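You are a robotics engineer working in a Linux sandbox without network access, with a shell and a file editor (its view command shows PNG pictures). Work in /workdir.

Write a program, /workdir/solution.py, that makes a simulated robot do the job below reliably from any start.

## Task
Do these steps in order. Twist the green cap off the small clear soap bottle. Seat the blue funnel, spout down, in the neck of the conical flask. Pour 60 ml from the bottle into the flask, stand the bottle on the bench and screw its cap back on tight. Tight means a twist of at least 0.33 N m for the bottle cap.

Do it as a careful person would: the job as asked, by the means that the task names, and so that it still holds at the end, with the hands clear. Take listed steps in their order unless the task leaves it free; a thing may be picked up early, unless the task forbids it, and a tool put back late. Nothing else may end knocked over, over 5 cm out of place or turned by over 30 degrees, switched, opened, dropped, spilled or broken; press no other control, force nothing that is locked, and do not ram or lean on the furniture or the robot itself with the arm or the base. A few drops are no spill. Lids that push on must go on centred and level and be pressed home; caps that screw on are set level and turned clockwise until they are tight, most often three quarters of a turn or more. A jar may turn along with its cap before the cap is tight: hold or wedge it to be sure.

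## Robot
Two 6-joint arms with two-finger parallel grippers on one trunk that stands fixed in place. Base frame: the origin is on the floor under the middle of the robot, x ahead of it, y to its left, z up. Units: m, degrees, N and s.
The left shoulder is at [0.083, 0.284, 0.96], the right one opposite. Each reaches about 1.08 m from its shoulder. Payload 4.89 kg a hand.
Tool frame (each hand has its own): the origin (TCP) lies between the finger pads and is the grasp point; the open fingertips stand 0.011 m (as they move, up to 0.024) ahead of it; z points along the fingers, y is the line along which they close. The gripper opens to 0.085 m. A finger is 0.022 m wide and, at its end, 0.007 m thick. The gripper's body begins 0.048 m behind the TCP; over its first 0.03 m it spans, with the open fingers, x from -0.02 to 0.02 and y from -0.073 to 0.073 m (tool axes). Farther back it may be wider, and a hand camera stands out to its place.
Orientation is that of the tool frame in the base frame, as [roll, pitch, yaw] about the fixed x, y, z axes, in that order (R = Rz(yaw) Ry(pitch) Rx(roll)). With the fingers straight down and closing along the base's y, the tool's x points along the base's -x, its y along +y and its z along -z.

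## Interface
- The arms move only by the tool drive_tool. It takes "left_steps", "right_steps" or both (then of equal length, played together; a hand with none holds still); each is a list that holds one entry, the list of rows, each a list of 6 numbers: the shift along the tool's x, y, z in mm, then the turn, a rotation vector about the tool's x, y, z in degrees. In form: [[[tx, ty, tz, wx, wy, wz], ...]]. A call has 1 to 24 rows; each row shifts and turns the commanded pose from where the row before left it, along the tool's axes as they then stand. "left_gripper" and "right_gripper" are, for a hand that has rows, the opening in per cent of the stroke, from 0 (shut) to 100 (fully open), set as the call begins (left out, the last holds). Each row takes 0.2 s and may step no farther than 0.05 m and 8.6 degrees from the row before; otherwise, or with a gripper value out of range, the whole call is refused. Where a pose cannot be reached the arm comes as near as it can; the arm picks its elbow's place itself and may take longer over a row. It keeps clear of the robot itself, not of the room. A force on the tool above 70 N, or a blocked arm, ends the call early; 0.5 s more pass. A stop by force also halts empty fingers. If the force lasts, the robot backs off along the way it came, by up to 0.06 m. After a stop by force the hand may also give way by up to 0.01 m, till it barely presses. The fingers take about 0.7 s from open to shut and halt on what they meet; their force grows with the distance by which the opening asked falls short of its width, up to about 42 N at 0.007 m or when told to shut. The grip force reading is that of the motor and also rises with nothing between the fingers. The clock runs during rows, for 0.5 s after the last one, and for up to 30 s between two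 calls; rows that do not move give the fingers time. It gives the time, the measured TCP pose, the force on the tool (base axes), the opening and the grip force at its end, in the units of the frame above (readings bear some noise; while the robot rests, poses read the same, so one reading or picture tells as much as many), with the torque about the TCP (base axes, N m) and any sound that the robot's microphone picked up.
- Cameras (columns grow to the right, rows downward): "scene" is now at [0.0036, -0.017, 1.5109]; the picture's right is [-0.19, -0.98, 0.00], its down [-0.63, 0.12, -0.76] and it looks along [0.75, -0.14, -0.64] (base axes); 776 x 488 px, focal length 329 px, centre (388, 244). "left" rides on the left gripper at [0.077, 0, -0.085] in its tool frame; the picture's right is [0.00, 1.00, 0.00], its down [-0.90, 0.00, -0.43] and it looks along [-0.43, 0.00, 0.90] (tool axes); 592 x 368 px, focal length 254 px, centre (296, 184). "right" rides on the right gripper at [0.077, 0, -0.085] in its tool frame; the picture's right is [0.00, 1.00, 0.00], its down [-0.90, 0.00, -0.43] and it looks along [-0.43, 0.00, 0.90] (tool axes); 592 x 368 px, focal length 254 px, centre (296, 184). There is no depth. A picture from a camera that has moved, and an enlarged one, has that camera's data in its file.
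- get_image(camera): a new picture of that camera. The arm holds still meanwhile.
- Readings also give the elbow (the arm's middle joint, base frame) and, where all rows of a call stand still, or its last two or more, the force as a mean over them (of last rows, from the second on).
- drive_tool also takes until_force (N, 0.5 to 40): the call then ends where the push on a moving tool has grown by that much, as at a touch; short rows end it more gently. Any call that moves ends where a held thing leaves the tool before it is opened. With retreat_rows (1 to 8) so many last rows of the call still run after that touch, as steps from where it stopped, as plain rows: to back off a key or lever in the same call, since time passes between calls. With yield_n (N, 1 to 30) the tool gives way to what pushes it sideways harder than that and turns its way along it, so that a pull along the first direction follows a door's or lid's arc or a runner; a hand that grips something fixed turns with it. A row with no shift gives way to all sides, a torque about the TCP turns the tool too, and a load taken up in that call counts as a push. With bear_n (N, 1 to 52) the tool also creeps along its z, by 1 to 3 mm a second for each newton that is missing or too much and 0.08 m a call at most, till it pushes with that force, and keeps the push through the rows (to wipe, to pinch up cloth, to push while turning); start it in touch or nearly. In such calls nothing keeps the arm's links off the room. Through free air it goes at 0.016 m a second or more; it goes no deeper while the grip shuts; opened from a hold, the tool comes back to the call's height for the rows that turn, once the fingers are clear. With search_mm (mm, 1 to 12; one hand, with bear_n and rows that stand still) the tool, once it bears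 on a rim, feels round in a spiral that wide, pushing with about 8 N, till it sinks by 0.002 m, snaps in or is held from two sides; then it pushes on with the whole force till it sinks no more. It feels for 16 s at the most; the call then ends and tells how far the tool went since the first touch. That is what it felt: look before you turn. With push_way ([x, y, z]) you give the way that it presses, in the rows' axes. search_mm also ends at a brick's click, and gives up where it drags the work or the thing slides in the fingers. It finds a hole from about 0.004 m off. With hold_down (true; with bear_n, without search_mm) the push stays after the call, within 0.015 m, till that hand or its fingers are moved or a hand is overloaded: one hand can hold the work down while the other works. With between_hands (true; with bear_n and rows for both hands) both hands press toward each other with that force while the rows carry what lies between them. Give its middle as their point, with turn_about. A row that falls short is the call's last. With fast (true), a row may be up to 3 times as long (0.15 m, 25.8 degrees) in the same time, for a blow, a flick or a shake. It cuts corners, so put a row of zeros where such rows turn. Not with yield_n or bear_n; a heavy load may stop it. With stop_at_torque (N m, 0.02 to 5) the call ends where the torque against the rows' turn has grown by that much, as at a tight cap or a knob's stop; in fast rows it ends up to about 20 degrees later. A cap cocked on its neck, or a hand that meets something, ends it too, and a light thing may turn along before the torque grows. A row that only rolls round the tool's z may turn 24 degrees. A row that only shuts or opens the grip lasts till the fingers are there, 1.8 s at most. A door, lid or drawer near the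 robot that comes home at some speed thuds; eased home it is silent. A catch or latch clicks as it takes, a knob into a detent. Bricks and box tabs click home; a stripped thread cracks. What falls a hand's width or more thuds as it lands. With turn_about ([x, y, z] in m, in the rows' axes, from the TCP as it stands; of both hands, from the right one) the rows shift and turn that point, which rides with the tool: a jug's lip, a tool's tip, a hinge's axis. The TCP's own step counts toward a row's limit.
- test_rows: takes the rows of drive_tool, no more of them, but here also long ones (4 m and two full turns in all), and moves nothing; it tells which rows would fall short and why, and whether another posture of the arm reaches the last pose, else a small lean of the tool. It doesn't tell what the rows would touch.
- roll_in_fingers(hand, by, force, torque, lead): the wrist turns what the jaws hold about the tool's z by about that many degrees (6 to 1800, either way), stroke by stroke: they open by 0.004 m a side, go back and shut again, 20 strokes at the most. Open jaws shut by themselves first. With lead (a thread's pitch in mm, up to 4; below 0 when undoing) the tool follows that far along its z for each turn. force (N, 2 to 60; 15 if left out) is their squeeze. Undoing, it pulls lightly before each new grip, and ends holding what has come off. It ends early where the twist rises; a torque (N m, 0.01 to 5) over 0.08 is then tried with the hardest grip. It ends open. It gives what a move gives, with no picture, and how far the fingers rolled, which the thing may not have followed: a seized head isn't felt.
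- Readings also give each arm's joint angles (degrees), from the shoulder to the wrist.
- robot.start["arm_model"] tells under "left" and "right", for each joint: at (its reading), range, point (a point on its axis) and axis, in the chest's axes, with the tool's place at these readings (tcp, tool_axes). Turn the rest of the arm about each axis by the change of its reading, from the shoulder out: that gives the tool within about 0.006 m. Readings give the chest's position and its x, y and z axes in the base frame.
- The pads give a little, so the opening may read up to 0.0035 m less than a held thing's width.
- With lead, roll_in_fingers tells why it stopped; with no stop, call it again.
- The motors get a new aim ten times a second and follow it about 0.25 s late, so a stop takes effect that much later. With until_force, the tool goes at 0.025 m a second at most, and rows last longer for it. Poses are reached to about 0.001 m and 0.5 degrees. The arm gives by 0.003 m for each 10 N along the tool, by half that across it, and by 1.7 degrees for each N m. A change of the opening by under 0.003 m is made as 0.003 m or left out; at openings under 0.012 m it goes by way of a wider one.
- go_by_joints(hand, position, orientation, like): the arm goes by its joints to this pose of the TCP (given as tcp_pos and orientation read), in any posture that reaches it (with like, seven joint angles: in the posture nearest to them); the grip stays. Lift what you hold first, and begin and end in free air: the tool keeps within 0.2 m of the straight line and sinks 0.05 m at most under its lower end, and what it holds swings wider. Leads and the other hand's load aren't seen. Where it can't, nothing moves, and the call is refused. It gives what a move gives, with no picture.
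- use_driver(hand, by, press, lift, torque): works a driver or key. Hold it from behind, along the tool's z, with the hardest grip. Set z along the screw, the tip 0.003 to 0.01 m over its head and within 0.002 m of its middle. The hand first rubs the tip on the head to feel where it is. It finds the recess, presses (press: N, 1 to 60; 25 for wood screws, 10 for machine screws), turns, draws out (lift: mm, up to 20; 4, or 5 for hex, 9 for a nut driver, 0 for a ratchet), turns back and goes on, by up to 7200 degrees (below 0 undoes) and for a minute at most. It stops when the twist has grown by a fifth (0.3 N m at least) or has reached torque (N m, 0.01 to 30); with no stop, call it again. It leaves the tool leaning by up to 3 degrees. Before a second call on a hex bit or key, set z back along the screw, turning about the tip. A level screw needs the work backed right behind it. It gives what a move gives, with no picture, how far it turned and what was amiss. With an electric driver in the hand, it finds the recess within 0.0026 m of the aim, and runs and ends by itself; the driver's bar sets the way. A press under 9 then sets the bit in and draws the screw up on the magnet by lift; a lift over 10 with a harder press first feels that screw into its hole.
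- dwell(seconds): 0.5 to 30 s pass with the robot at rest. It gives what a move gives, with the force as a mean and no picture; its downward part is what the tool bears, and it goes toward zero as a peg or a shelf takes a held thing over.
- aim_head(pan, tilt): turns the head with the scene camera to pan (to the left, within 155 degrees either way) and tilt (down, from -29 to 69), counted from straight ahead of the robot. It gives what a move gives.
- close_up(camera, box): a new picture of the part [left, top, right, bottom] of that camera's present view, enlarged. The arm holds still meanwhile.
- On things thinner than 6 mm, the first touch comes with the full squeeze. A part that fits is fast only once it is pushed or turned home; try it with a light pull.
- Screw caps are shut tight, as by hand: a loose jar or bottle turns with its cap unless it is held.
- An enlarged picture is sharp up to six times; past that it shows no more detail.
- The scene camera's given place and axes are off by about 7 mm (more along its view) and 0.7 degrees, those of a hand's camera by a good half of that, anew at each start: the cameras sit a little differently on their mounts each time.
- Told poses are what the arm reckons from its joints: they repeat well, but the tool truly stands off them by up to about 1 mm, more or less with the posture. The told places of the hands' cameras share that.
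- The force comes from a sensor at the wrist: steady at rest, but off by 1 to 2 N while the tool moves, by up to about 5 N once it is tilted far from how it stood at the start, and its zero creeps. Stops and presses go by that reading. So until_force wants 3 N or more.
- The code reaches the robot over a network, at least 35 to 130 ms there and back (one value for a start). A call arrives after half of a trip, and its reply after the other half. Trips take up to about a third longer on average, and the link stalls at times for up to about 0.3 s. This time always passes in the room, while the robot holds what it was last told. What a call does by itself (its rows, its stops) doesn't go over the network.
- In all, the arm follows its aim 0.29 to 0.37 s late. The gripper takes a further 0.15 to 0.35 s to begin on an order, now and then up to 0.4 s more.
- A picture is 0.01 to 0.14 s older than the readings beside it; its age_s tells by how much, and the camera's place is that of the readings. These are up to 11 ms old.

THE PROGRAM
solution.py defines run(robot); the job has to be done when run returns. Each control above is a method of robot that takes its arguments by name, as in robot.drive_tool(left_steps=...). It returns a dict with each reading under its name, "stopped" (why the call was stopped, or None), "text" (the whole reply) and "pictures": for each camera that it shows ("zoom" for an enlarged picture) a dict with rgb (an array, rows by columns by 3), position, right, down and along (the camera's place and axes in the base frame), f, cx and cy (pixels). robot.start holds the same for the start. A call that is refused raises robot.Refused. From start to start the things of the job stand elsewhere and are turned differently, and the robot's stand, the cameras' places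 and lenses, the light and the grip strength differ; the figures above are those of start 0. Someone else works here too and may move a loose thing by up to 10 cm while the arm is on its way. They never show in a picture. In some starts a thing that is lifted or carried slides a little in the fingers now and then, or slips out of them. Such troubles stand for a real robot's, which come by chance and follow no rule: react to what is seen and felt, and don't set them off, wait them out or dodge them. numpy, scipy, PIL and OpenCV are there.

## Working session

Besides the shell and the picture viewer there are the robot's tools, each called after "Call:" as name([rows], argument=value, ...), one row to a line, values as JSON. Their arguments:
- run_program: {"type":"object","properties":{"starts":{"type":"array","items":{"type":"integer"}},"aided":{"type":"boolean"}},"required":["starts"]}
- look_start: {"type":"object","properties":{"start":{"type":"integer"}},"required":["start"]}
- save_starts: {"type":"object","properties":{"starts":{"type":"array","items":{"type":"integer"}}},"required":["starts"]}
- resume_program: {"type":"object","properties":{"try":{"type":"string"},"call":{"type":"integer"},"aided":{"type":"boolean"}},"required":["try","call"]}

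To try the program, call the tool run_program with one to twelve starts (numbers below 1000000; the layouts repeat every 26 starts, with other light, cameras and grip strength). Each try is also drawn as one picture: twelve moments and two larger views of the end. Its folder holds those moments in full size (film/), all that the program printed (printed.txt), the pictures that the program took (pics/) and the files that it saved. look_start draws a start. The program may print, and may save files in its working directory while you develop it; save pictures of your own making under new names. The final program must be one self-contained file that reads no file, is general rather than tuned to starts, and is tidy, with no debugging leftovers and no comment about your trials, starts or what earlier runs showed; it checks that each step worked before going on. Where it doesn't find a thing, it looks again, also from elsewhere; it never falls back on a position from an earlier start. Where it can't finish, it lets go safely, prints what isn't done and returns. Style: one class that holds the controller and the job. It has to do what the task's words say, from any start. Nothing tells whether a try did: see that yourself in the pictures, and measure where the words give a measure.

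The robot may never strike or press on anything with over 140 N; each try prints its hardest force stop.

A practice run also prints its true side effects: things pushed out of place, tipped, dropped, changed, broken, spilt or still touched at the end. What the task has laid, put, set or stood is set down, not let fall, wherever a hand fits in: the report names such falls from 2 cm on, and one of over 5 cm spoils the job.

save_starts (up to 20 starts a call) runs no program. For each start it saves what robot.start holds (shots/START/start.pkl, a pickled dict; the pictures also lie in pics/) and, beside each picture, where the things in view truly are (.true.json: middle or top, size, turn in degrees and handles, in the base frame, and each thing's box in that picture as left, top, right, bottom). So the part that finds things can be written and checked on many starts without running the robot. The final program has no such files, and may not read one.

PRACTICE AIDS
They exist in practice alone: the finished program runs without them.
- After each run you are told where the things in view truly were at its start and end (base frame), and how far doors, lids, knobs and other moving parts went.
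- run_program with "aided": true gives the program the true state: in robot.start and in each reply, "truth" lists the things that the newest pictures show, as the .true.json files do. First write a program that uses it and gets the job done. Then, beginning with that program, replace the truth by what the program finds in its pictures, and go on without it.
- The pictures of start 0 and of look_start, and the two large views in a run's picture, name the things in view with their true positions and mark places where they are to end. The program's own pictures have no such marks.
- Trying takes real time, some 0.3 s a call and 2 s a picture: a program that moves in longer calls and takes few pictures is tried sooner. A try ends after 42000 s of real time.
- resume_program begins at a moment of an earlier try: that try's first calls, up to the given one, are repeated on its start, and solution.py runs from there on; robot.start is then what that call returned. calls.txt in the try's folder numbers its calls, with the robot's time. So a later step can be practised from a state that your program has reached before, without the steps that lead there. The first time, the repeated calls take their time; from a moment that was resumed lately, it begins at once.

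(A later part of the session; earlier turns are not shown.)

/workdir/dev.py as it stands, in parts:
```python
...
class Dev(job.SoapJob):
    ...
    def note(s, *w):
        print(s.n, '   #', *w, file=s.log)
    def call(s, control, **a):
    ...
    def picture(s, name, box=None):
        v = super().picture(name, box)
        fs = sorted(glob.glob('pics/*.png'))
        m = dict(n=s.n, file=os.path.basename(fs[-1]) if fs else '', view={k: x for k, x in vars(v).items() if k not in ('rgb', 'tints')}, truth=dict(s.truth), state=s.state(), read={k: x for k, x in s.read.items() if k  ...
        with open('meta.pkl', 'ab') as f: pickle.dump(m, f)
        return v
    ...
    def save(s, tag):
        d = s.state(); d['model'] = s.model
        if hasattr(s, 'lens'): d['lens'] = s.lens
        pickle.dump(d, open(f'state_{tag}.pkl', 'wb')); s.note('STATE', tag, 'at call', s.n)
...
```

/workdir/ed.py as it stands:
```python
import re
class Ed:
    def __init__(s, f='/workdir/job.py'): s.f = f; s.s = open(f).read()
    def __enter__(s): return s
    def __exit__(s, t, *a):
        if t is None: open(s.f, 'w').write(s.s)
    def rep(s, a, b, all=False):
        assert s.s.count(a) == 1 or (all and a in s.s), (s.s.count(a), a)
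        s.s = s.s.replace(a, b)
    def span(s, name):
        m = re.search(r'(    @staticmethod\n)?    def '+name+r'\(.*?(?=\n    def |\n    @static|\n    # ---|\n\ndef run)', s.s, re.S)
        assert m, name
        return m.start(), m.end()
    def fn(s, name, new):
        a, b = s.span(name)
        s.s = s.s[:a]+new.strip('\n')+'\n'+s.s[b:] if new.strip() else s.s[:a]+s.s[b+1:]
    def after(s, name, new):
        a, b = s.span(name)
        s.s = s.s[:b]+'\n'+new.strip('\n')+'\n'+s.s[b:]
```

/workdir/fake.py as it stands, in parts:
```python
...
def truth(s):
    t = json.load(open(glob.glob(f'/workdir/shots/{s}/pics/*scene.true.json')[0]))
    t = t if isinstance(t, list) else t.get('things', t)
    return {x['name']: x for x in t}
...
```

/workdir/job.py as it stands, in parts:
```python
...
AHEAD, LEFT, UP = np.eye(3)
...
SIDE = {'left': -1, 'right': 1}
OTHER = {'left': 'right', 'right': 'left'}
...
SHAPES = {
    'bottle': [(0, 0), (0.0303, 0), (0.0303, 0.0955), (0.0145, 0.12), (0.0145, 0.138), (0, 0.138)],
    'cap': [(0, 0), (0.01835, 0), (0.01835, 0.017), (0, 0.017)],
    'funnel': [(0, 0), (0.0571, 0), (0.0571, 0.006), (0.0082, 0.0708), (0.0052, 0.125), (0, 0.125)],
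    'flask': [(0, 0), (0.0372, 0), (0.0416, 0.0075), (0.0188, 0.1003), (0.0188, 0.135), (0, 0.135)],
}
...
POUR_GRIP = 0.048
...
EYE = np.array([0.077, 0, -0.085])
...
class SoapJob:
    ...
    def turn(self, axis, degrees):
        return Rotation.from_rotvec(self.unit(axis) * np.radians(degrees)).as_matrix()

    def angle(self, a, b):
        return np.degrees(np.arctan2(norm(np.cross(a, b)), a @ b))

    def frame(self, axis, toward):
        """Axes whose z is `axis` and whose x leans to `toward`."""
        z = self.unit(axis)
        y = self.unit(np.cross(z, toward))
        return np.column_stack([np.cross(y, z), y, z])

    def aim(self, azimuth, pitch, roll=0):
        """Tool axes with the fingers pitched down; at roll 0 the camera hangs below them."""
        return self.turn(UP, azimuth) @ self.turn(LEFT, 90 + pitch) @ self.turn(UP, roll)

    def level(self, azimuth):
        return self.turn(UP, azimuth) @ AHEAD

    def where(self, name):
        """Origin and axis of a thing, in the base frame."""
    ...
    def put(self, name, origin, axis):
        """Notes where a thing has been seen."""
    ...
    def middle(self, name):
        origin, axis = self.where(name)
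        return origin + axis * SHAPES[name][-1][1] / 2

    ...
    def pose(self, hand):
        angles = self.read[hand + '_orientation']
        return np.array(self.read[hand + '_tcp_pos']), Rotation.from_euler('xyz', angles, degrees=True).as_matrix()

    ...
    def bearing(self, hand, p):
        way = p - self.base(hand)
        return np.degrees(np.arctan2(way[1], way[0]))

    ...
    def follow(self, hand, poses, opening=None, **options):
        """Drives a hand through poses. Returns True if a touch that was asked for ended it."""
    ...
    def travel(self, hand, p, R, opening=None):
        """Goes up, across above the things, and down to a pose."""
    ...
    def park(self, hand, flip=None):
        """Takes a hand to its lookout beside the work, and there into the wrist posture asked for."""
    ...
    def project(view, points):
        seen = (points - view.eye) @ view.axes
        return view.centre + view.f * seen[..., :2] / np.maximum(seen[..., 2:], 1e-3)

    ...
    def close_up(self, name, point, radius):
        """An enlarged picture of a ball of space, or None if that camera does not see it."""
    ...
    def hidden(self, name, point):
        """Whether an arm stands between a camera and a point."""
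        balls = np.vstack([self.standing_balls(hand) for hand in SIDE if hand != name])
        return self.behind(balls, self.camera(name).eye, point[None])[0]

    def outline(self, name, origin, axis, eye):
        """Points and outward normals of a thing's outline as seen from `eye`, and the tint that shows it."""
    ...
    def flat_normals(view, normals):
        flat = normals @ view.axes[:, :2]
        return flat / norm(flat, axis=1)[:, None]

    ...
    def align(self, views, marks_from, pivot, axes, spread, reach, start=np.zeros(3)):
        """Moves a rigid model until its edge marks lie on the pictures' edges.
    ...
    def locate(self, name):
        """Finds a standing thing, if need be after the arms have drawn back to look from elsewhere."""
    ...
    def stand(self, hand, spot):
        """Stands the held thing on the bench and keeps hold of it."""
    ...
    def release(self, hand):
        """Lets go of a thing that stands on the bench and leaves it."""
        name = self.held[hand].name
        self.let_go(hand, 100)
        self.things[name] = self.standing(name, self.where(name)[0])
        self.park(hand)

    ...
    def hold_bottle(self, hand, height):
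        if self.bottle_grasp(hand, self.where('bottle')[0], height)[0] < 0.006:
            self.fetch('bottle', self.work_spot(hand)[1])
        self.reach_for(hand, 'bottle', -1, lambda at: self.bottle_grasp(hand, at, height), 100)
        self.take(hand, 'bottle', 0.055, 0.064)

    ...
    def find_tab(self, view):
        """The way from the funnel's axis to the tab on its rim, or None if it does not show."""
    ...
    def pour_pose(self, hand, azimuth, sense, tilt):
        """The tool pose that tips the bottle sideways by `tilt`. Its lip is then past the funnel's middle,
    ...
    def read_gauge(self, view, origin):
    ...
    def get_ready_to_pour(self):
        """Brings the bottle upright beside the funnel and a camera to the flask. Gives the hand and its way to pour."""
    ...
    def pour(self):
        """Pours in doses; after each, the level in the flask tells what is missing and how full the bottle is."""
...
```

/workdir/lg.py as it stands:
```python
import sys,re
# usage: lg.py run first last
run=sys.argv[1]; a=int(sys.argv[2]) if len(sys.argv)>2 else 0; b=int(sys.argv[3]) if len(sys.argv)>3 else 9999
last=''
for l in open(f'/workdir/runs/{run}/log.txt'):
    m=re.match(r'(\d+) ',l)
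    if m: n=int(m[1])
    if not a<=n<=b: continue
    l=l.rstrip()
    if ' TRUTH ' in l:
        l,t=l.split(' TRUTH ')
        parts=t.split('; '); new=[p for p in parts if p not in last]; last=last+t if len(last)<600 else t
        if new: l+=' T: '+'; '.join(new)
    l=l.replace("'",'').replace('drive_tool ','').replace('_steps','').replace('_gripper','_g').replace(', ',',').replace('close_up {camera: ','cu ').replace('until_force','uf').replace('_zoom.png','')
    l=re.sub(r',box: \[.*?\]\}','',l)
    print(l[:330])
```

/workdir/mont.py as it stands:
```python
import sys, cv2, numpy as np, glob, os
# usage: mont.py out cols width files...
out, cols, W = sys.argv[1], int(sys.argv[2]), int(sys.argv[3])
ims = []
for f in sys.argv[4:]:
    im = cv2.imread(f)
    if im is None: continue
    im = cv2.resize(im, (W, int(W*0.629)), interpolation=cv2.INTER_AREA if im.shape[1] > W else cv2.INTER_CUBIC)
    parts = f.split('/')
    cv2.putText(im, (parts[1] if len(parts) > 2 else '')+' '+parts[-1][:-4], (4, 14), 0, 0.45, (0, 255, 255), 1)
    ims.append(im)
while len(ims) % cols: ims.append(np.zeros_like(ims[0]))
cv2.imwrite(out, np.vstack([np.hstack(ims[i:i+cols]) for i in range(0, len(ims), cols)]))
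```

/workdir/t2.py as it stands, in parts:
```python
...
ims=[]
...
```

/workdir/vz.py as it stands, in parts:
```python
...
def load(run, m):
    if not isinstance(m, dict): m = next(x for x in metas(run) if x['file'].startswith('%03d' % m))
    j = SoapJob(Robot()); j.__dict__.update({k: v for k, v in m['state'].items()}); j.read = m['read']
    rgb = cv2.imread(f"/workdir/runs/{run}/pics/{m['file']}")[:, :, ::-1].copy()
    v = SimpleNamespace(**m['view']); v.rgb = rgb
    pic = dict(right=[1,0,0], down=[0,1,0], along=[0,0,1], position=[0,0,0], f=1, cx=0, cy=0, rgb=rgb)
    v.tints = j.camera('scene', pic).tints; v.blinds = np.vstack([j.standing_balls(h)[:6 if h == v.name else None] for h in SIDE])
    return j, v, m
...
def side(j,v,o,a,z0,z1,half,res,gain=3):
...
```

```bash
cd /workdir && python lg.py 015_start13 195 230 | sed -E 's/ q=\[.*?\]//' | cut -c1-250 | head -50; grep -n "dwell" runs/015_start13/log.txt | head -3; python - <<'E'
import pickle
d=pickle.load(open('/workdir/runs/015_start13/state_failed.pkl','rb')); print(d['held'], d['things'])
E
```

```text
195 {left: 3} t=335.8 p=[0.7168,0.0619,0.8501] F=[0.6,1.0,-2.7] T=[0.02,-0.06,-0.22] w=0.0601/43.9
196 {left: 2,left_g: 85} t=337.4 p=[0.7168,0.0619,0.8502] F=[0.7,1.0,-0.7] T=[0.02,-0.09,-0.22] w=0.0724/0.0
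197 {left: 1} t=338.3 p=[0.7156,0.062,0.8554] F=[0.6,0.8,-0.9] T=[0.0,-0.12,-0.2] w=0.0724/0.0
198 dwell {seconds: 1.5}
199 dwell {seconds: 1.5}
200 {left: 1} t=343.5 p=[0.7169,0.063,0.8505] F=[0.2,1.0,-0.7] T=[0.01,-0.09,-0.19] w=0.0724/0.0
201 {left: 2,left_g: 0} t=345.6 p=[0.7168,0.0631,0.8507] F=[0.4,0.9,-0.5] T=[0.01,-0.1,-0.16] w=0.0601/43.1
202 {left: 1} t=346.6 p=[0.7164,0.063,0.8562] F=[0.1,0.7,-3.0] T=[0.01,-0.11,-0.15] w=0.0601/42.8
203 dwell {seconds: 1.5}
204 dwell {seconds: 1.5}
205 {left: 3} t=352.1 p=[0.7167,0.0629,0.8508] F=[0.3,0.6,-2.8] T=[0.02,-0.08,-0.13] w=0.0601/43.5
206 {left: 2,left_g: 85} t=353.6 p=[0.7167,0.0629,0.8508] F=[0.3,0.6,-1.0] T=[0.0,-0.12,-0.14] w=0.0719/0.1
207 {left: 1} t=354.6 p=[0.7166,0.0628,0.8567] F=[0.4,0.9,-0.6] T=[0.02,-0.09,-0.19] w=0.0719/0.0
208 dwell {seconds: 1.5}
209 dwell {seconds: 1.5}
210 {left: 1} t=359.7 p=[0.7168,0.0629,0.8506] F=[0.6,0.6,-0.3] T=[0.05,-0.04,-0.15] w=0.0719/0.0
211 {left: 2,left_g: 0} t=362.1 p=[0.7168,0.063,0.8507] F=[0.7,0.4,-0.2] T=[0.07,-0.04,-0.13] w=0.0601/43.4
212 {left: 1} t=363.0 p=[0.7166,0.0627,0.8563] F=[0.5,0.7,-2.8] T=[0.02,-0.09,-0.18] w=0.0601/43.1
213 dwell {seconds: 1.5}
214 dwell {seconds: 1.5}
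215 {left: 3} t=368.6 p=[0.7167,0.0633,0.8513] F=[0.4,0.9,-2.5] T=[0.03,-0.05,-0.18] w=0.0601/43.0
216 {left: 2,left_g: 85} t=370.1 p=[0.7166,0.0632,0.8513] F=[0.5,0.8,-0.5] T=[0.03,-0.07,-0.18] w=0.0719/0.1
217 {left: 1} t=371.0 p=[0.7166,0.0633,0.8563] F=[0.5,0.6,-0.8] T=[0.01,-0.1,-0.15] w=0.0719/0.2
218 dwell {seconds: 1.5}
219 dwell {seconds: 1.5}
220 {left: 1} t=376.1 p=[0.7177,0.0632,0.8513] F=[0.9,0.8,-0.2] T=[0.05,-0.03,-0.2] w=0.0719/0.0
221 {left: 2,left_g: 0} t=378.5 p=[0.7175,0.0632,0.8513] F=[0.8,1.1,-0.1] T=[0.05,-0.03,-0.22] w=0.0596/43.0
222 cu left -> 258 T: bottle [0.724,0.06,0.869] y-178.0 t0; funnel [0.989,0.001,0.937] y-95.0 t177; flask [0.99,0.011,0.867] y-180.0 t0; cap [0.865,-0.239,0.809] y-39.0 t0
222    # confirm left flask [0.9891 0.0113 0.8   ] 0.64
223 {left: 18} t=380.5 p=[0.7177,0.0633,0.9821] F=[0.7,1.0,-1.0] T=[-0.01,-0.12,-0.23] w=0.0033/1.6
223    # Traceback (most recent call last):
  File "solution.py",line 28,in run
    if target: d.pour()
               ~~~~~~^^
  File "/workdir/job.py",line 1230,in pour
    pourer,azimuth,sense = self.get_ready_to_pour()
                             ~~~~~~~~~~~~~~~~~~~~~~^^
  File "/workdir/job.py",line 1215,in get_ready_to_pour
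    self.travel(pourer,*poses[0])
    ~~~~~~~~~~~^^^^^^^^^^^^^^^^^^^
  File "/workdir/job.py",line 366,in travel
    self.follow(hand,best,opening)
    ~~~~~~~~~~~^^^^^^^^^^^^^^^^^^^^^
  File "/workdir/job.py",line 315,in follow
    self.check_loads()
    ~~~~~~~~~~~~~~~~^^
  File "/workdir/job.py",line 330,in check_loads
    raise RuntimeError(fthe {load.name} slipped out of the {hand} hand)
RuntimeError: the bottle slipped out of the left hand

36:123 dwell {'seconds': 1.5}
37:124 dwell {'seconds': 1.5}
41:128 dwell {'seconds': 1.5}
{'left': None, 'right': None} {'funnel': (array([0.98692943, 0.00951577, 1.00057709]), array([-0.00243172,  0.01921874, -0.99981235])), 'bottle': (array([0.72070374, 0.06192013, 0.93351975]), array([ 0.0016077 , -0.00456861,  0.99998827])), 'flask': (array([0.98908475, 0.0112864 , 0.8       ]), array([0., 0., 1.])), 'cap': (array([ 0.86529616, -0.23942008,  0.8       ]), array([0., 0., 1.]))}
```

```bash
cd /workdir && grep "^223 " runs/015_start13/log.txt | head -1; grep -c . runs/015_start13/calls.txt; tail -3 runs/015_start13/calls.txt; ls runs/015_start13/film; grep -B3 -A1 "left the tool" runs/009_start20/log.txt | cut -c1-400
```

```text
223 drive_tool {'left_steps': 18} t=380.5 p=[0.7177, 0.0633, 0.9821] F=[0.7, 1.0, -1.0] T=[-0.01, -0.12, -0.23] w=0.0033/1.6 q=[101.5, 32.9, -74.9, -1.0] >> ['stopped in row 5 (left hand): the held thing left the tool; the commanded pose is now the measured one']
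223
221 378.5 s drive_tool
222 378.6 s close_up
223 380.5 s drive_tool
00_166s.png
01_178s.png
02_203s.png
03_214s.png
04_227s.png
05_253s.png
06_268s.png
07_299s.png
08_316s.png
09_334s.png
10_371s.png
11_381s.png
48 close_up {'camera': 'right', 'box': [200, 168, 394, 288]} -> 057_zoom.png TRUTH bottle [0.737, 0.1, 0.869] y72.0 t0; funnel [0.963, -0.358, 0.862] y-119.0 t0; flask [0.953, 0.142, 0.867] y96.0 t0; cap [0.737, 0.101, 0.975] y42.0 t1
48    # examine cap [0.0016 0.0001 0.0014] 2.79 [0.99]
49 drive_tool {'right_steps': 24} t=93.9 p=[0.7202, -0.047, 0.9988] F=[0.7, 0.0, -1.0] T=[0.0, 0.13, 0.0] w=0.038/40.9 q=[57.6, 94.1, 90.4, -22.0]
50 drive_tool {'right_steps': 7} t=95.7 p=[0.7188, -0.0591, 0.8933] F=[-0.4, -0.2, -0.1] T=[0.03, -0.05, 0.01] w=0.0108/1.7 q=[68.6, 107.7, 89.9, -10.5] >> ['heard: thud', 'stopped in row 6 (right hand): the held thing left the tool; the commanded pose is now the measured one']
50    # Traceback (most recent call last):
```

View /workdir/runs/015_start13/film.png

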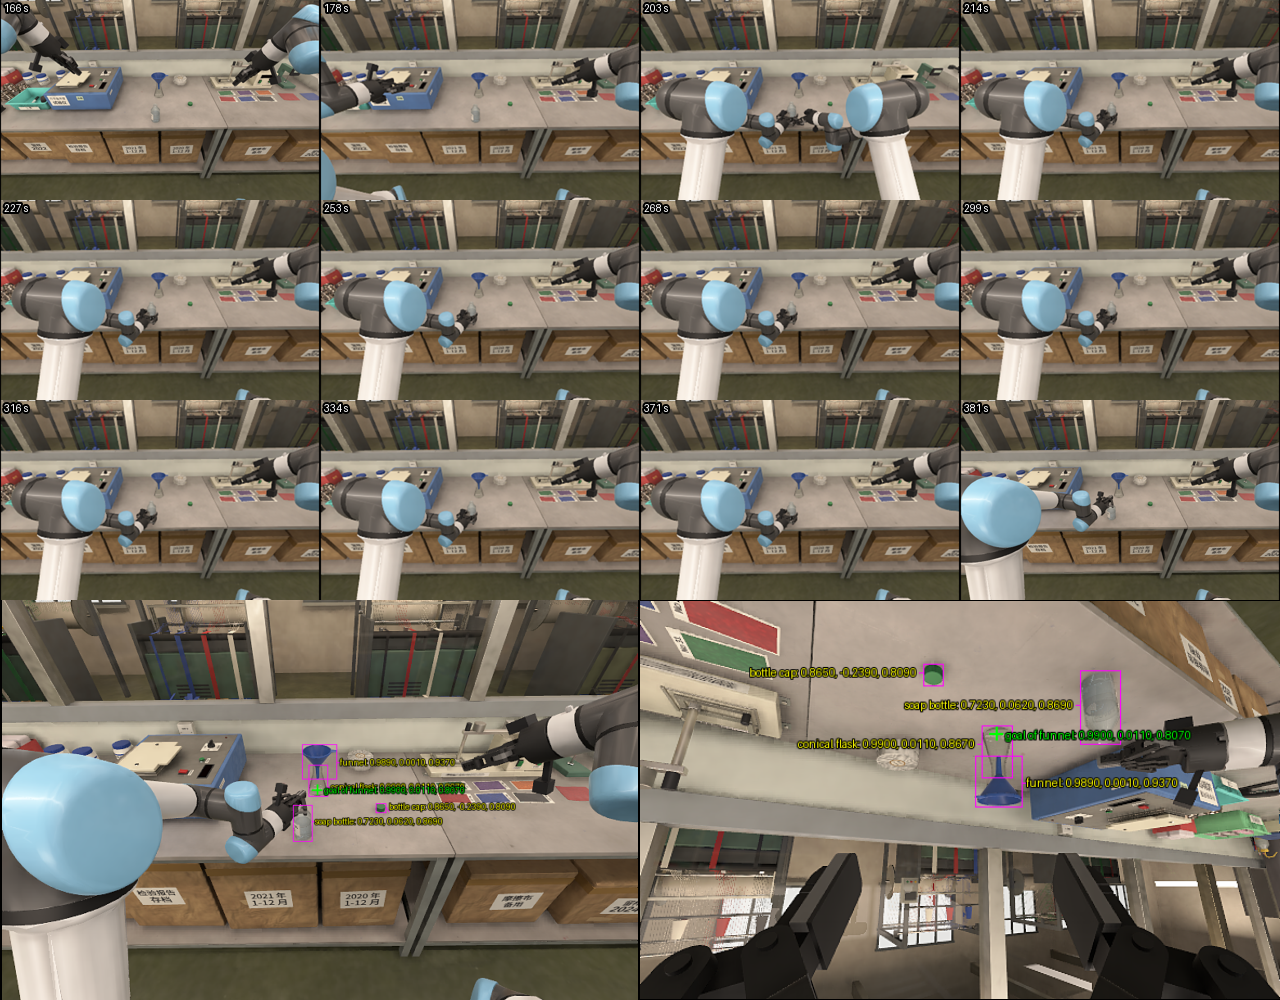

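```bash
cd /workdir && cat > solution.py <<'E'
import sys; sys.path.insert(0, '/workdir')
from dev import *
def run(robot):
    d = Dev(robot, '/workdir/runs/011_start13/state_seat_funnel.pkl')
    S = np.array([0.72, 0.06, 0.8])
    def sides(tag):
        for name, az, r, h in (('bottle', 45, 0.05, 0.04), ('flask', 20, 0.045, 0.018)):
            o = d.where(name)[0] if name == 'flask' else S
            R = d.aim(az, 30)
            d.travel('right', o-0.2*d.level(az)+0.045*UP-R@EYE, R)
            d.note('SIDE', tag, name); d.close_up('right', o+h*UP, r)
        d.park('right')
    try:
        for h in SIDE: d.park(h)
        d.locate('bottle'); d.locate('flask'); d.hold_bottle('left', POUR_GRIP)
        for target in (0, 22, 40, 60, 100, 140):
            job.WANTED = target
            if target: d.pour()
            d.stand('left', S)
            sides(target)
    except Exception as e:
        print('FAILED', repr(e)); d.note(traceback.format_exc()); d.save('failed')
E
```

```text
(no output)
```

Call:
resume_program(try="011_start13", call=95, aided=true)

```text
start 13: the program ran to its end; ended at 468 s after 133 calls; force stops 0; side effects: soap bottle is still touched; picture: runs/016_start13/film.png
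truly, at the start (base frame, m): soap bottle middle [0.698, 0.033, 0.869], turned 173.0 degrees; funnel middle [0.723, -0.173, 0.862], turned 97.0 degrees; conical flask middle [0.99, 0.011, 0.867], turned -180.0 degrees; bottle cap middle [0.698, 0.033, 0.932], turned 173.0 degrees
truly, at the end (base frame, m): soap bottle middle [0.707, 0.067, 0.872], turned -173.0 degrees; funnel middle [0.991, 0.001, 0.937], turned -90.0 degrees; conical flask middle [0.99, 0.011, 0.867], turned -180.0 degrees; bottle cap middle [0.865, -0.239, 0.809], turned -39.0 degrees
truly, parts that move: heat press tester power switch turns from -7 (shut) to 7 (open) degrees: -7 at the start, -7 to -7 on the way, -7 at the end; heat press tester start button slides from 0 (shut) to 4 (open) mm: -0 at the start, -0 to -0 on the way, -0 at the end; heat press tester heat dial turns from 0 (shut) to 160 (open) degrees: 0 at the start, 0 to 0 on the way, 0 at the end
```

```bash
cd /workdir && python lg.py 016_start13 95 300 | grep -A1 -E "DOSE|SIDE" | grep -E "DOSE|SIDE|cu " | cut -c1-150; python lg.py 016_start13 95 300 | grep -E "examine"; cd runs/016_start13; python ../../mont.py /workdir/tmp/m.png 4 444 $(grep -A1 SIDE log.txt | grep -o "[0-9]*_zoom.png" | sed 's/^/pics\//')
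```

```text
115    # SIDE 0 bottle
116 cu right -> 141 T: bottle [0.721,0.06,0.87] y-179.0 t2
117    # SIDE 0 flask
118 cu right -> 143 T: bottle [0.721,0.06,0.87] y-179.0 t1
127    # DOSE 79.1 8 content 200 meant 22 now 0
131    # DOSE 82.7 8 content 168.8 meant 22 now 0
135    # DOSE 86.3 8 content 136.9 meant 22 now 49.61792245837001
143    # SIDE 22 bottle
144 cu right -> 173 T: bottle [0.723,0.06,0.87] y-174.0 t2
145    # SIDE 22 flask
146 cu right -> 176
159    # SIDE 40 bottle
160 cu right -> 192 T: bottle [0.722,0.06,0.87] y-173.0 t3
161    # SIDE 40 flask
162 cu right -> 194 T: bottle [0.722,0.06,0.87] y-173.0 t2
171    # DOSE 87.0 3 content 119.6 meant 8.3 now 54.05032522521652
175    # DOSE 87.8 3 content 105.2 meant 5 now 60.590210174113345
182    # SIDE 60 bottle
183 cu right -> 218 T: bottle [0.709,0.068,0.873] y-172.0 t13
184    # SIDE 60 flask
185 cu right -> 220 T: bottle [0.708,0.067,0.873] y-172.0 t13
194    # DOSE 92.2 8 content 102.0 meant 31.5 now 111.99057572070382
201    # SIDE 100 bottle
202 cu right -> 239 T: bottle [0.71,0.068,0.873] y-172.0 t13
203    # SIDE 100 flask
204 cu right -> 241 T: bottle [0.71,0.067,0.873] y-172.0 t12
213    # DOSE 94.8 8 content 73.4 meant 22.4 now 121.87135916326527
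217    # DOSE 99.4 8 content 45.4 meant 14.5 now 144.5168863648699
224    # SIDE 140 bottle
225 cu right -> 264 T: bottle [0.708,0.068,0.872] y-173.0 t6
226    # SIDE 140 flask
227 cu right -> 266 T: bottle [0.707,0.068,0.872] y-173.0 t6
112    # examine bottle [ 0.0013 -0.0008  0.0002] 1.19 [0.91 0.8 ]
140    # examine bottle [-0.0033  0.002  -0.0004] 1.18 [0.96 0.78]
156    # examine bottle [-0.0012  0.0005 -0.0026] 1.36 [0.96 0.79]
180    # examine bottle [-0.0027  0.0005 -0.0024] 1.8 [0.52 0.42]
199    # examine bottle [ 0.0005  0.     -0.0006] 0.61 [0.5  0.44]
222    # examine bottle [0.0015 0.0002 0.0007] 0.51 [0.49 0.19]
```

View /workdir/tmp/m.png

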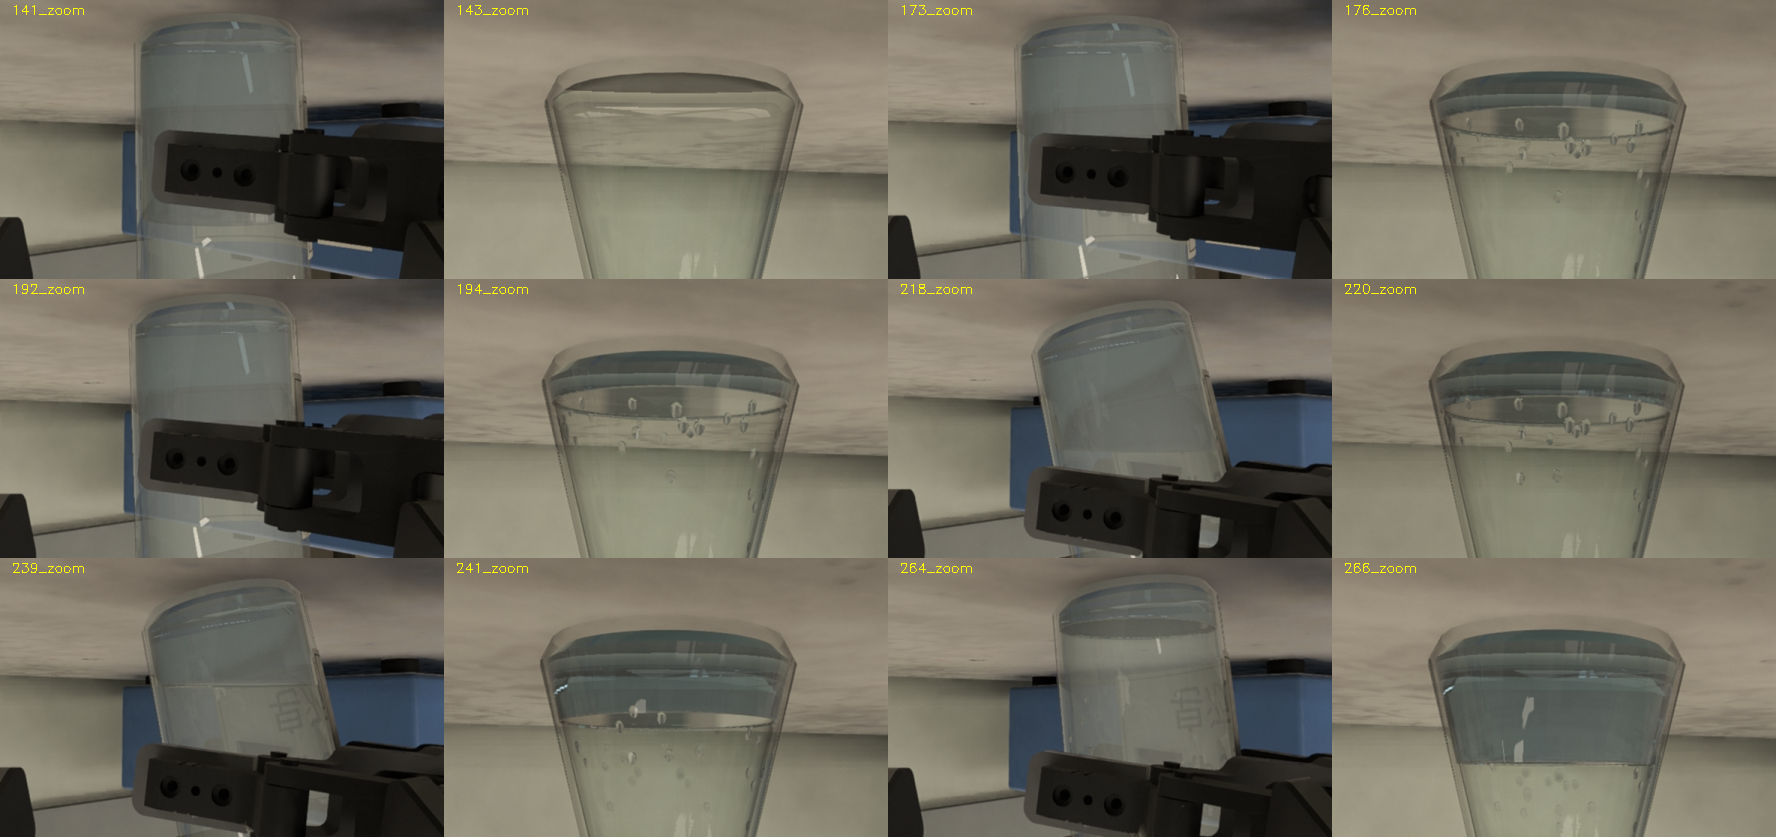

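```bash
cd /workdir && python lg.py 016_start13 95 300 | grep -B3 -E "DOSE" | grep -E "cu |level|floor" | cut -c1-100 | paste - - - | sed -E 's/ T:[^\t]*//' | cut -c1-150; cat > t3.py <<'E'
from t2 import *
run='016_start13'; ims=[]
for n in (176,220,241,266):
    j,v,m=load(run,n); o=np.array([0.9895,0.011,0.8])
    sh,Rr,s=j.align([v],lambda e:j.outline('flask',o,UP,e),o,np.eye(3),[.003,.003,0,0,0,0],0.002)
    ims.append(side(j,v,o,UP,-0.01,0.05,0.045,0.0002,gain=2.5)); print(v.eye-o)
row1=np.hstack(ims); ims=[]
for n,o in ((141,(0.721,0.06)),(218,(0.709,0.068)),(239,(0.71,0.068)),(264,(0.708,0.068))):
    j,v,m=load(run,n); o=np.array([*o,0.8])
    ims.append(side(j,v,o,UP,-0.01,0.08,0.045,0.0002,gain=4)); print(v.eye-o)
cv2.imwrite('tmp/m.png',np.vstack([row1,np.hstack(ims)]))
E
python t3.py; cd runs/016_start13;  python ../../mont.py /workdir/tmp/m2.png 4 444 $(python ../../lg.py 016_start13 95 300 | grep -B3 DOSE | grep -o "cu right -> [0-9]*" | sed -E 's/cu right -> ([0-9]*)/pics\/\1_zoom.png/')
```

```text
127 cu right -> 154	127    # floor 0.0029000000000000002 3.21	127    # level 0.003499999999999999 0.59
131 cu right -> 158	131    # floor 0.0023 4.26	131    # level 0.007999999999999991 1.88
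135 cu right -> 163	135    # floor 0.0024000000000000002 5.26	135    # level 0.01469999999999998 2.24
171 cu right -> 204	171    # floor 0.0022 5.43	171    # level 0.015699999999999978 2.28
175 cu right -> 209	175    # floor 0.0022 5.44	175    # level 0.017199999999999976 2.26
194 cu right -> 230	194    # floor 0.0009000000000000001 4.1	194    # level 0.030199999999999953 3.79
213 cu right -> 251	213    # floor 0.0023 5.53	213    # level 0.03299999999999995 2.29
217 cu right -> 255	217    # floor 0.0023 5.55	217    # level 0.03989999999999994 2.21
[-0.1889 -0.0673  0.0417]
[-0.1886 -0.0675  0.042 ]
[-0.1892 -0.0668  0.0427]
[-0.1892 -0.067   0.0434]
[-0.1433 -0.14    0.0435]
[-0.1317 -0.1485  0.0419]
[-0.1326 -0.1485  0.0425]
[-0.1302 -0.1486  0.0426]
```

View /workdir/tmp/m.png

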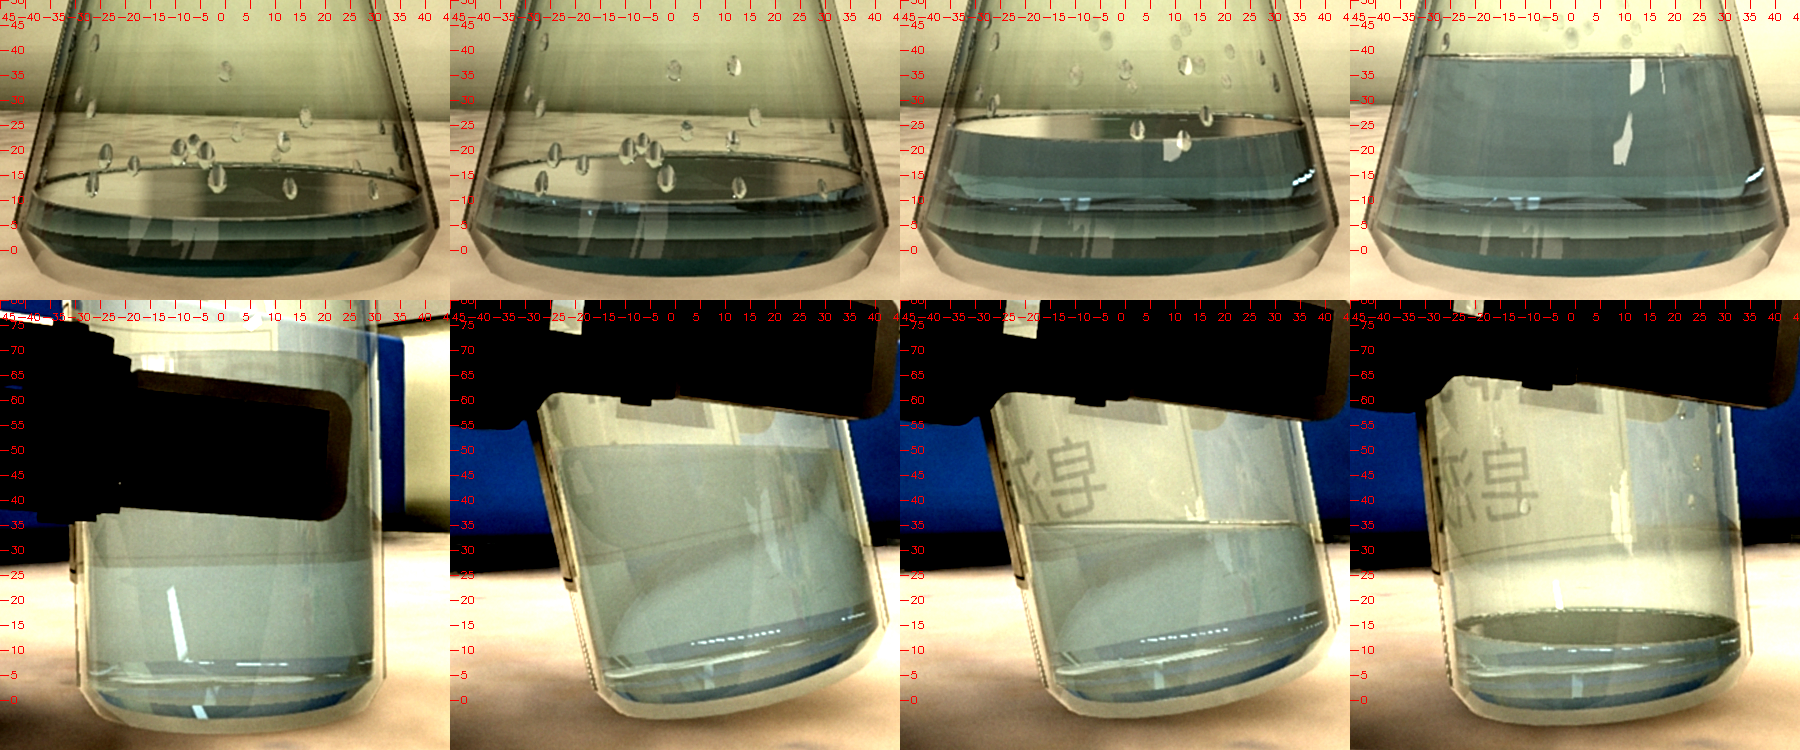

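View /workdir/tmp/m2.png

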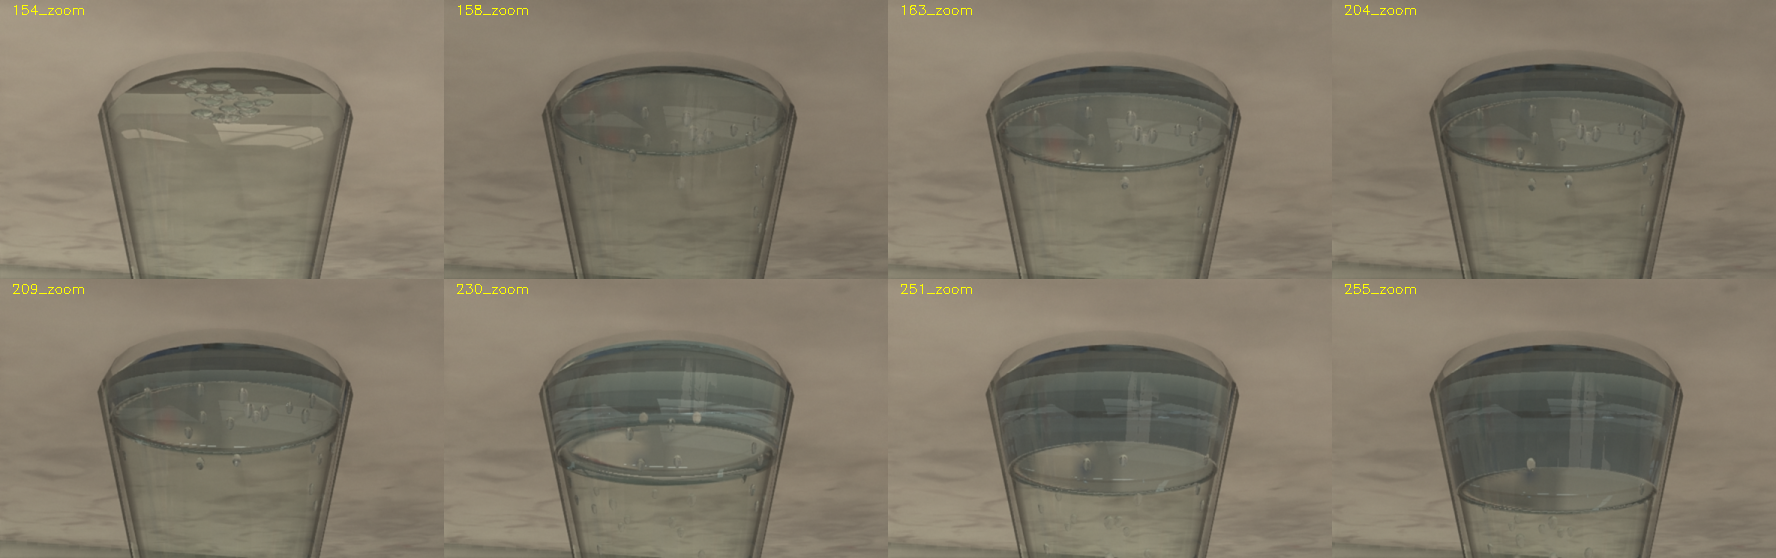

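```bash
cd /workdir && python lg.py 015_start13 120 221 | grep -o -E "^[0-9]+ \{[^}]*\}|,0\.8[0-9]*\] F=\[[^]]*\]" | paste - - | sed -E 's/F=\[[^,]*,[^,]*,/Fz /' | awk '{printf "%s | ", $0; if (NR%6==0) print ""}' | sed 's/left//g; s/\t/ /g'
```

```text
120 {right: 19} 121 {: 2,_g: 0} | ,0.8499] Fz -0.6] 122 {: 1} | ,0.8554] Fz -3.0] 125 {: 3} | ,0.8501] Fz -2.5] 126 {: 2,_g: 85} | ,0.8501] Fz -0.4] 127 {: 1} | ,0.8563] Fz -0.7] 130 {: 1} | 
,0.8498] Fz -0.3] 131 {: 2,_g: 0} | ,0.8499] Fz 0.0] 132 {: 1} | ,0.8557] Fz -3.1] 135 {: 3} | ,0.8499] Fz -0.4] 136 {: 2,_g: 85} | ,0.8499] Fz -0.6] 137 {: 1} | ,0.856] Fz -1.0] 140 {: 1} | 
,0.8496] Fz -0.1] 141 {: 2,_g: 0} | ,0.8497] Fz 0.0] 142 {: 1} | ,0.8557] Fz -2.9] 145 {: 3} | ,0.8499] Fz -1.5] 146 {: 2,_g: 85} | ,0.8499] Fz -0.4] 147 {: 1} | ,0.8554] Fz -0.7] 150 {: 1} | 
,0.8499] Fz -1.0] 151 {: 2,_g: 0} | ,0.85] Fz -1.1] 152 {: 1} | ,0.8557] Fz -3.2] 155 {: 3} | ,0.8504] Fz -2.5] 156 {: 2,_g: 85} | ,0.8503] Fz -1.0] 157 {: 1} | ,0.8558] Fz -1.1] 160 {: 1} | 
,0.8506] Fz -0.8] 161 {: 2,_g: 0} | ,0.8498] Fz -0.7] 162 {: 1} | ,0.8554] Fz -3.2] 165 {: 4} | ,0.8498] Fz -2.1] 166 {: 2,_g: 85} | ,0.8498] Fz -0.7] 167 {: 1} | ,0.8561] Fz -1.2] 170 {: 1} | 
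,0.8498] Fz -0.6] 171 {: 2,_g: 0} | ,0.8499] Fz -0.7] 172 {: 1} | ,0.8545] Fz -2.7] 175 {: 3} | ,0.85] Fz -2.5] 176 {: 2,_g: 85} | ,0.8499] Fz -0.3] 177 {: 1} | ,0.8565] Fz -1.2] 180 {: 1} | 
,0.8495] Fz -0.8] 181 {: 2,_g: 0} | ,0.8495] Fz -0.7] 182 {: 1} | ,0.8553] Fz -3.5] 185 {: 4} | ,0.8495] Fz -2.5] 186 {: 2,_g: 85} | ,0.8495] Fz -0.7] 187 {: 1} | ,0.856] Fz -0.8] 190 {: 1} | 
,0.8497] Fz -1.0] 191 {: 2,_g: 0} | ,0.8499] Fz -0.8] 192 {: 1} | ,0.855] Fz -2.4] 195 {: 3} | ,0.8501] Fz -2.7] 196 {: 2,_g: 85} | ,0.8502] Fz -0.7] 197 {: 1} | ,0.8554] Fz -0.9] 200 {: 1} | 
,0.8505] Fz -0.7] 201 {: 2,_g: 0} | ,0.8507] Fz -0.5] 202 {: 1} | ,0.8562] Fz -3.0] 205 {: 3} | ,0.8508] Fz -2.8] 206 {: 2,_g: 85} | ,0.8508] Fz -1.0] 207 {: 1} | ,0.8567] Fz -0.6] 210 {: 1} | 
,0.8506] Fz -0.3] 211 {: 2,_g: 0} | ,0.8507] Fz -0.2] 212 {: 1} | ,0.8563] Fz -2.8] 215 {: 3} | ,0.8513] Fz -2.5] 216 {: 2,_g: 85} | ,0.8513] Fz -0.5] 217 {: 1} | ,0.8563] Fz -0.8] 220 {: 1} | 
,0.8513] Fz -0.2] 221 {: 2,_g: 0} | ,0.8513] Fz -0.1]  | 
```

```bash
cd /workdir && python - <<'E'
from ed import Ed
with Ed() as e:
    e.fn('examine', '''
    def views_of(self, name, cameras, margin):
        radius, height = np.max(SHAPES[name], axis=0)
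        centre = self.middle(name)
        views = [self.close_up(camera, centre, np.hypot(radius, height / 2) + margin)
                 for camera in cameras if not self.hidden(camera, centre)]
        return [view for view in views if view]

    def refine(self, name, views, origin, axis, shift, tilt):
        """Fits a thing's place and lean to pictures; gives them, and the best share of its outline that fits."""
        height = SHAPES[name][-1][1]
        pivot = origin + axis * height / 2
        move, rotation, shares = self.align(views, lambda eye: self.outline(name, origin, axis, eye), pivot,
                                            self.frame(axis, LEFT + 0.3 * AHEAD), [shift] * 3 + [tilt, tilt, 0],
                                            shift + np.radians(tilt) * height / 2)
        self.note('refine', name, move.round(4), round(self.angle(axis, rotation @ axis), 2), np.round(shares, 2))
        return pivot + move + rotation @ (origin - pivot), rotation @ axis, max(shares)

    def examine(self, hand, cameras=None):
        """Measures how a thing lies in a hand, where it may have slid and swung between the pads."""
        name = self.held[hand].name
        views = self.views_of(name, cameras or [hand, OTHER[hand], 'scene'], 0.012)
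        if not views:
            return False
        origin, axis = self.where(name)
        p, R = self.pose(hand)
        slides = np.mgrid[-8:9, 0:1, -8:9].reshape(3, -1).T * 0.002 @ R.T
        best = (-np.inf, origin, axis)
        for swing in range(-20, 21, 2):
            turned = self.turn(R[:, 1], swing)
            guess = p + turned @ (origin - p), turned @ axis
            scores = -0.004 * abs(swing) - 5 * norm(slides, axis=1)
            for view in views:
                blur = max(1, 0.0013 * view.f / norm(origin - view.eye))
                scores += self.scan(view, self.outline(name, *guess, view.eye), slides, blur) / len(views)
            if scores.max() > best[0]:
                best = (scores.max(), guess[0] + slides[scores.argmax()], guess[1])
        *found, share = self.refine(name, views, *best[1:], 0.002, 1.5)
        self.note('examine', name, (R.T @ (found[0] - origin)).round(4), round(self.angle(axis, found[1]), 1), round(best[0], 2))
        if share > 0.4:
            self.put(name, *found)
        return share > 0.4
''')
    e.fn('scan', '''
    def scan(self, view, marks, shifts, blur=1.0):
        """How well edge marks fit the picture when they are moved by each of the shifts."""
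        points, normals, tints = marks
        blur = round(blur, 1)
        if blur not in view.blurred:
            view.blurred[blur] = np.stack([cv2.GaussianBlur(tint, (0, 0), blur * 0.7) for tint in view.tints])
        images = view.blurred[blur]
        normals = self.flat_normals(view, normals) * (blur + 0.3)
        pixels = self.project(view, points + shifts[:, None])
        inner, outer = (np.clip((pixels + sign * normals).astype(int), 0, view.size - 1) for sign in (-1, 1))
        rise = images[tints, inner[..., 1], inner[..., 0]] - images[tints, outer[..., 1], outer[..., 0]]
        return np.clip(rise, -1, 1).mean(1)
''')
    e.rep("""                                   (blue + green - 2 * red) / 0.07 - light / 0.5])
""", """                                   (blue + green - 2 * red) / 0.07 - light / 0.5])
            view.blurred = {1: view.tints}
""")
    e.rep("        blur = round(blur, 1)\n", "        blur = round(2 * blur) / 2\n")
    e.rep("        self.examine(name, [hand, OTHER[hand]], 0.003, 1)\n", "        self.examine(hand)\n")
    e.rep("            self.examine('cap', [capper, holder])\n", "")
    e.rep("        self.examine('funnel', [seater, picker, 'scene'])\n        p, R = self.pinch", "        self.examine(picker)\n        p, R = self.pinch")
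    e.rep("if self.examine('funnel', [seater, picker, 'scene']) < 0.4:", "if not self.examine(picker):")
    e.rep("        self.examine('funnel', [seater, picker, 'scene'], 0.004, 8)\n", "        self.examine(seater)\n")
    e.rep("        self.examine('funnel', [seater, picker, 'scene'], 0.003, 3)\n", "        self.examine(seater)\n")
    e.rep("        self.examine('funnel', ['left', 'right', 'scene'], 0.003, 4)\n", """        self.refine('funnel', self.views_of('funnel', self.mount, 0.01), *self.where('funnel'), 0.003, 4)
        self.tab = self.find_tab(self.close_up('scene', self.where('funnel')[0], 0.09))
""")
    e.rep("        self.examine('cap', [capper], 0.002, 1)\n", "        self.examine(capper, [capper])\n")
    e.rep("        self.examine('cap', [capper, holder], 0.002, 2)\n", "        self.refine('cap', self.views_of('cap', SIDE, 0.006), *self.where('cap'), 0.002, 2)\n")
    e.rep("POUR_GRIP = 0.048", "POUR_GRIP = 0.042")
    e.rep("R = self.aim(self.bearing(hand, p) + swing, 6, 180)", "R = self.aim(self.bearing(hand, p) + swing, 7, 180)")
    e.rep("(-0.13, -0.06, 0.007)", "(-0.13, -0.06, 0.003)")
    e.fn('gauge', '''
    def gauge(self, camera):
        """How many ml the flask holds once the liquid has come to rest."""
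        origin = self.where('flask')[0]
        readings = [np.nan]
        for _ in range(8):
            self.call('dwell', seconds=1.5)
            view = self.close_up(camera, origin + 0.015 * UP, 0.045)
            readings.append(self.read_level(view, origin) if view else np.nan)
            if abs(readings[-1] - readings[-2]) < 0.8:
                return readings[-1]
        raise RuntimeError('the level in the flask was not made out')
''')
    e.rep("""    def read_gauge(self, view, origin):
""", """    def read_level(self, view, origin):
        \"\"\"The ml in the flask, from the height of the liquid's far edge over the near edge of the floor.\"\"\"
""")
    e.rep("""        if step.max() < 0.7:
            return None
""", """        if step.max() < 1:
            return np.nan
""")
    e.rep("""        if step.max() < 2:
            return 0
        top = np.nonzero(step > max(2, 0.6 * step.max()))[0][-1]
""", """        if step.max() < 1.1:
            return 0
        top = np.nonzero(step >= max(1.1, 0.6 * step.max()))[0][-1]
""")
    e.rep("""            self.call('dwell', seconds=2)
            now = self.gauge(OTHER[pourer])
""", """            now = self.gauge(OTHER[pourer])
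            self.examine(pourer)
""")
    e.rep("""            if now is None:
                raise RuntimeError('the level in the flask was not made out')
""", "")
    e.rep("""            self.travel(pourer, *poses[0])
            self.travel(watcher""", """            self.travel(pourer, *poses[0])
            self.examine(pourer)
            self.travel(watcher""")
E
sed -i "s/v.blinds = np.vstack/v.blurred = {1: v.tints}; v.blinds = np.vstack/" vz.py
sed -i "s/if k not in ('rgb', 'tints')}/if k not in ('rgb', 'tints', 'blurred')}/" dev.py
python - <<'E'
s=open('/workdir/dev.py').read()
s+='''    def examine(s, hand, *a):
        r = super().examine(hand, *a); name = s.held[hand].name
        t = s.truth.get({'cap': 'bottle cap', 'bottle': 'soap bottle', 'funnel': 'funnel'}[name])
        if t: s.note('   err', ((s.middle(name)-t['centre'])*1000).round(1), 'tilt', round(s.angle(s.where(name)[1], UP), 1), 'true', t.get('tilt'))
        return r
'''
open('/workdir/dev.py','w').write(s)
E
cat > solution.py <<'E'
import sys; sys.path.insert(0, '/workdir')
from dev import *
def run(robot):
    d = Dev(robot, '/workdir/runs/011_start13/state_seat_funnel.pkl')
    S = np.array([0.72, 0.06, 0.8])
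    def look(tag):
        d.locate('bottle'); o = d.where('bottle')[0]
        for az, r, h in ((45, 0.05, 0.045),):
            R = d.aim(az, 30)
            d.travel('right', o-0.2*d.level(az)+0.055*UP-R@EYE, R)
            d.note('SIDE', tag); d.close_up('right', o+h*UP, r)
        d.park('right')
    try:
        for h in SIDE: d.park(h)
        look('start')
        for target in (0, 14, 30, 60, 90):
            job.WANTED = target
            d.locate('bottle'); d.locate('flask'); d.hold_bottle('left', POUR_GRIP)
            if target: d.pour()
            else:
                _, az, se = d.get_ready_to_pour()
                for _ in range(2): d.follow('left', [d.pour_pose('left', az, se, t) for t in [*np.linspace(0, 72, 12), *np.linspace(72, 0, 12)]])
                d.park('right')
            d.stand('left', S); d.release('left'); look(target)
    except Exception as e:
        print('FAILED', repr(e)); d.note(traceback.format_exc()); d.save('failed')
E
```

```text
(no output)
```

Call:
resume_program(try="011_start13", call=95, aided=true)

```text
start 13: the program ran to its end; ended at 360 s after 115 calls; force stops 0; side effects: none; picture: runs/017_start13/film.png
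truly, at the start (base frame, m): soap bottle middle [0.698, 0.033, 0.869], turned 173.0 degrees; funnel middle [0.723, -0.173, 0.862], turned 97.0 degrees; conical flask middle [0.99, 0.011, 0.867], turned -180.0 degrees; bottle cap middle [0.698, 0.033, 0.932], turned 173.0 degrees
truly, at the end (base frame, m): soap bottle middle [0.727, 0.055, 0.869], turned -173.0 degrees; funnel middle [0.989, 0.001, 0.937], turned -95.0 degrees; conical flask middle [0.99, 0.011, 0.867], turned -180.0 degrees; bottle cap middle [0.865, -0.239, 0.809], turned -39.0 degrees
truly, parts that move: heat press tester power switch turns from -7 (shut) to 7 (open) degrees: -7 at the start, -7 to -7 on the way, -7 at the end; heat press tester start button slides from 0 (shut) to 4 (open) mm: -0 at the start, -0 to -0 on the way, -0 at the end; heat press tester heat dial turns from 0 (shut) to 160 (open) degrees: 0 at the start, 0 to 0 on the way, 0 at the end
FAILED RuntimeError('the bottle slipped out of the left hand')
```

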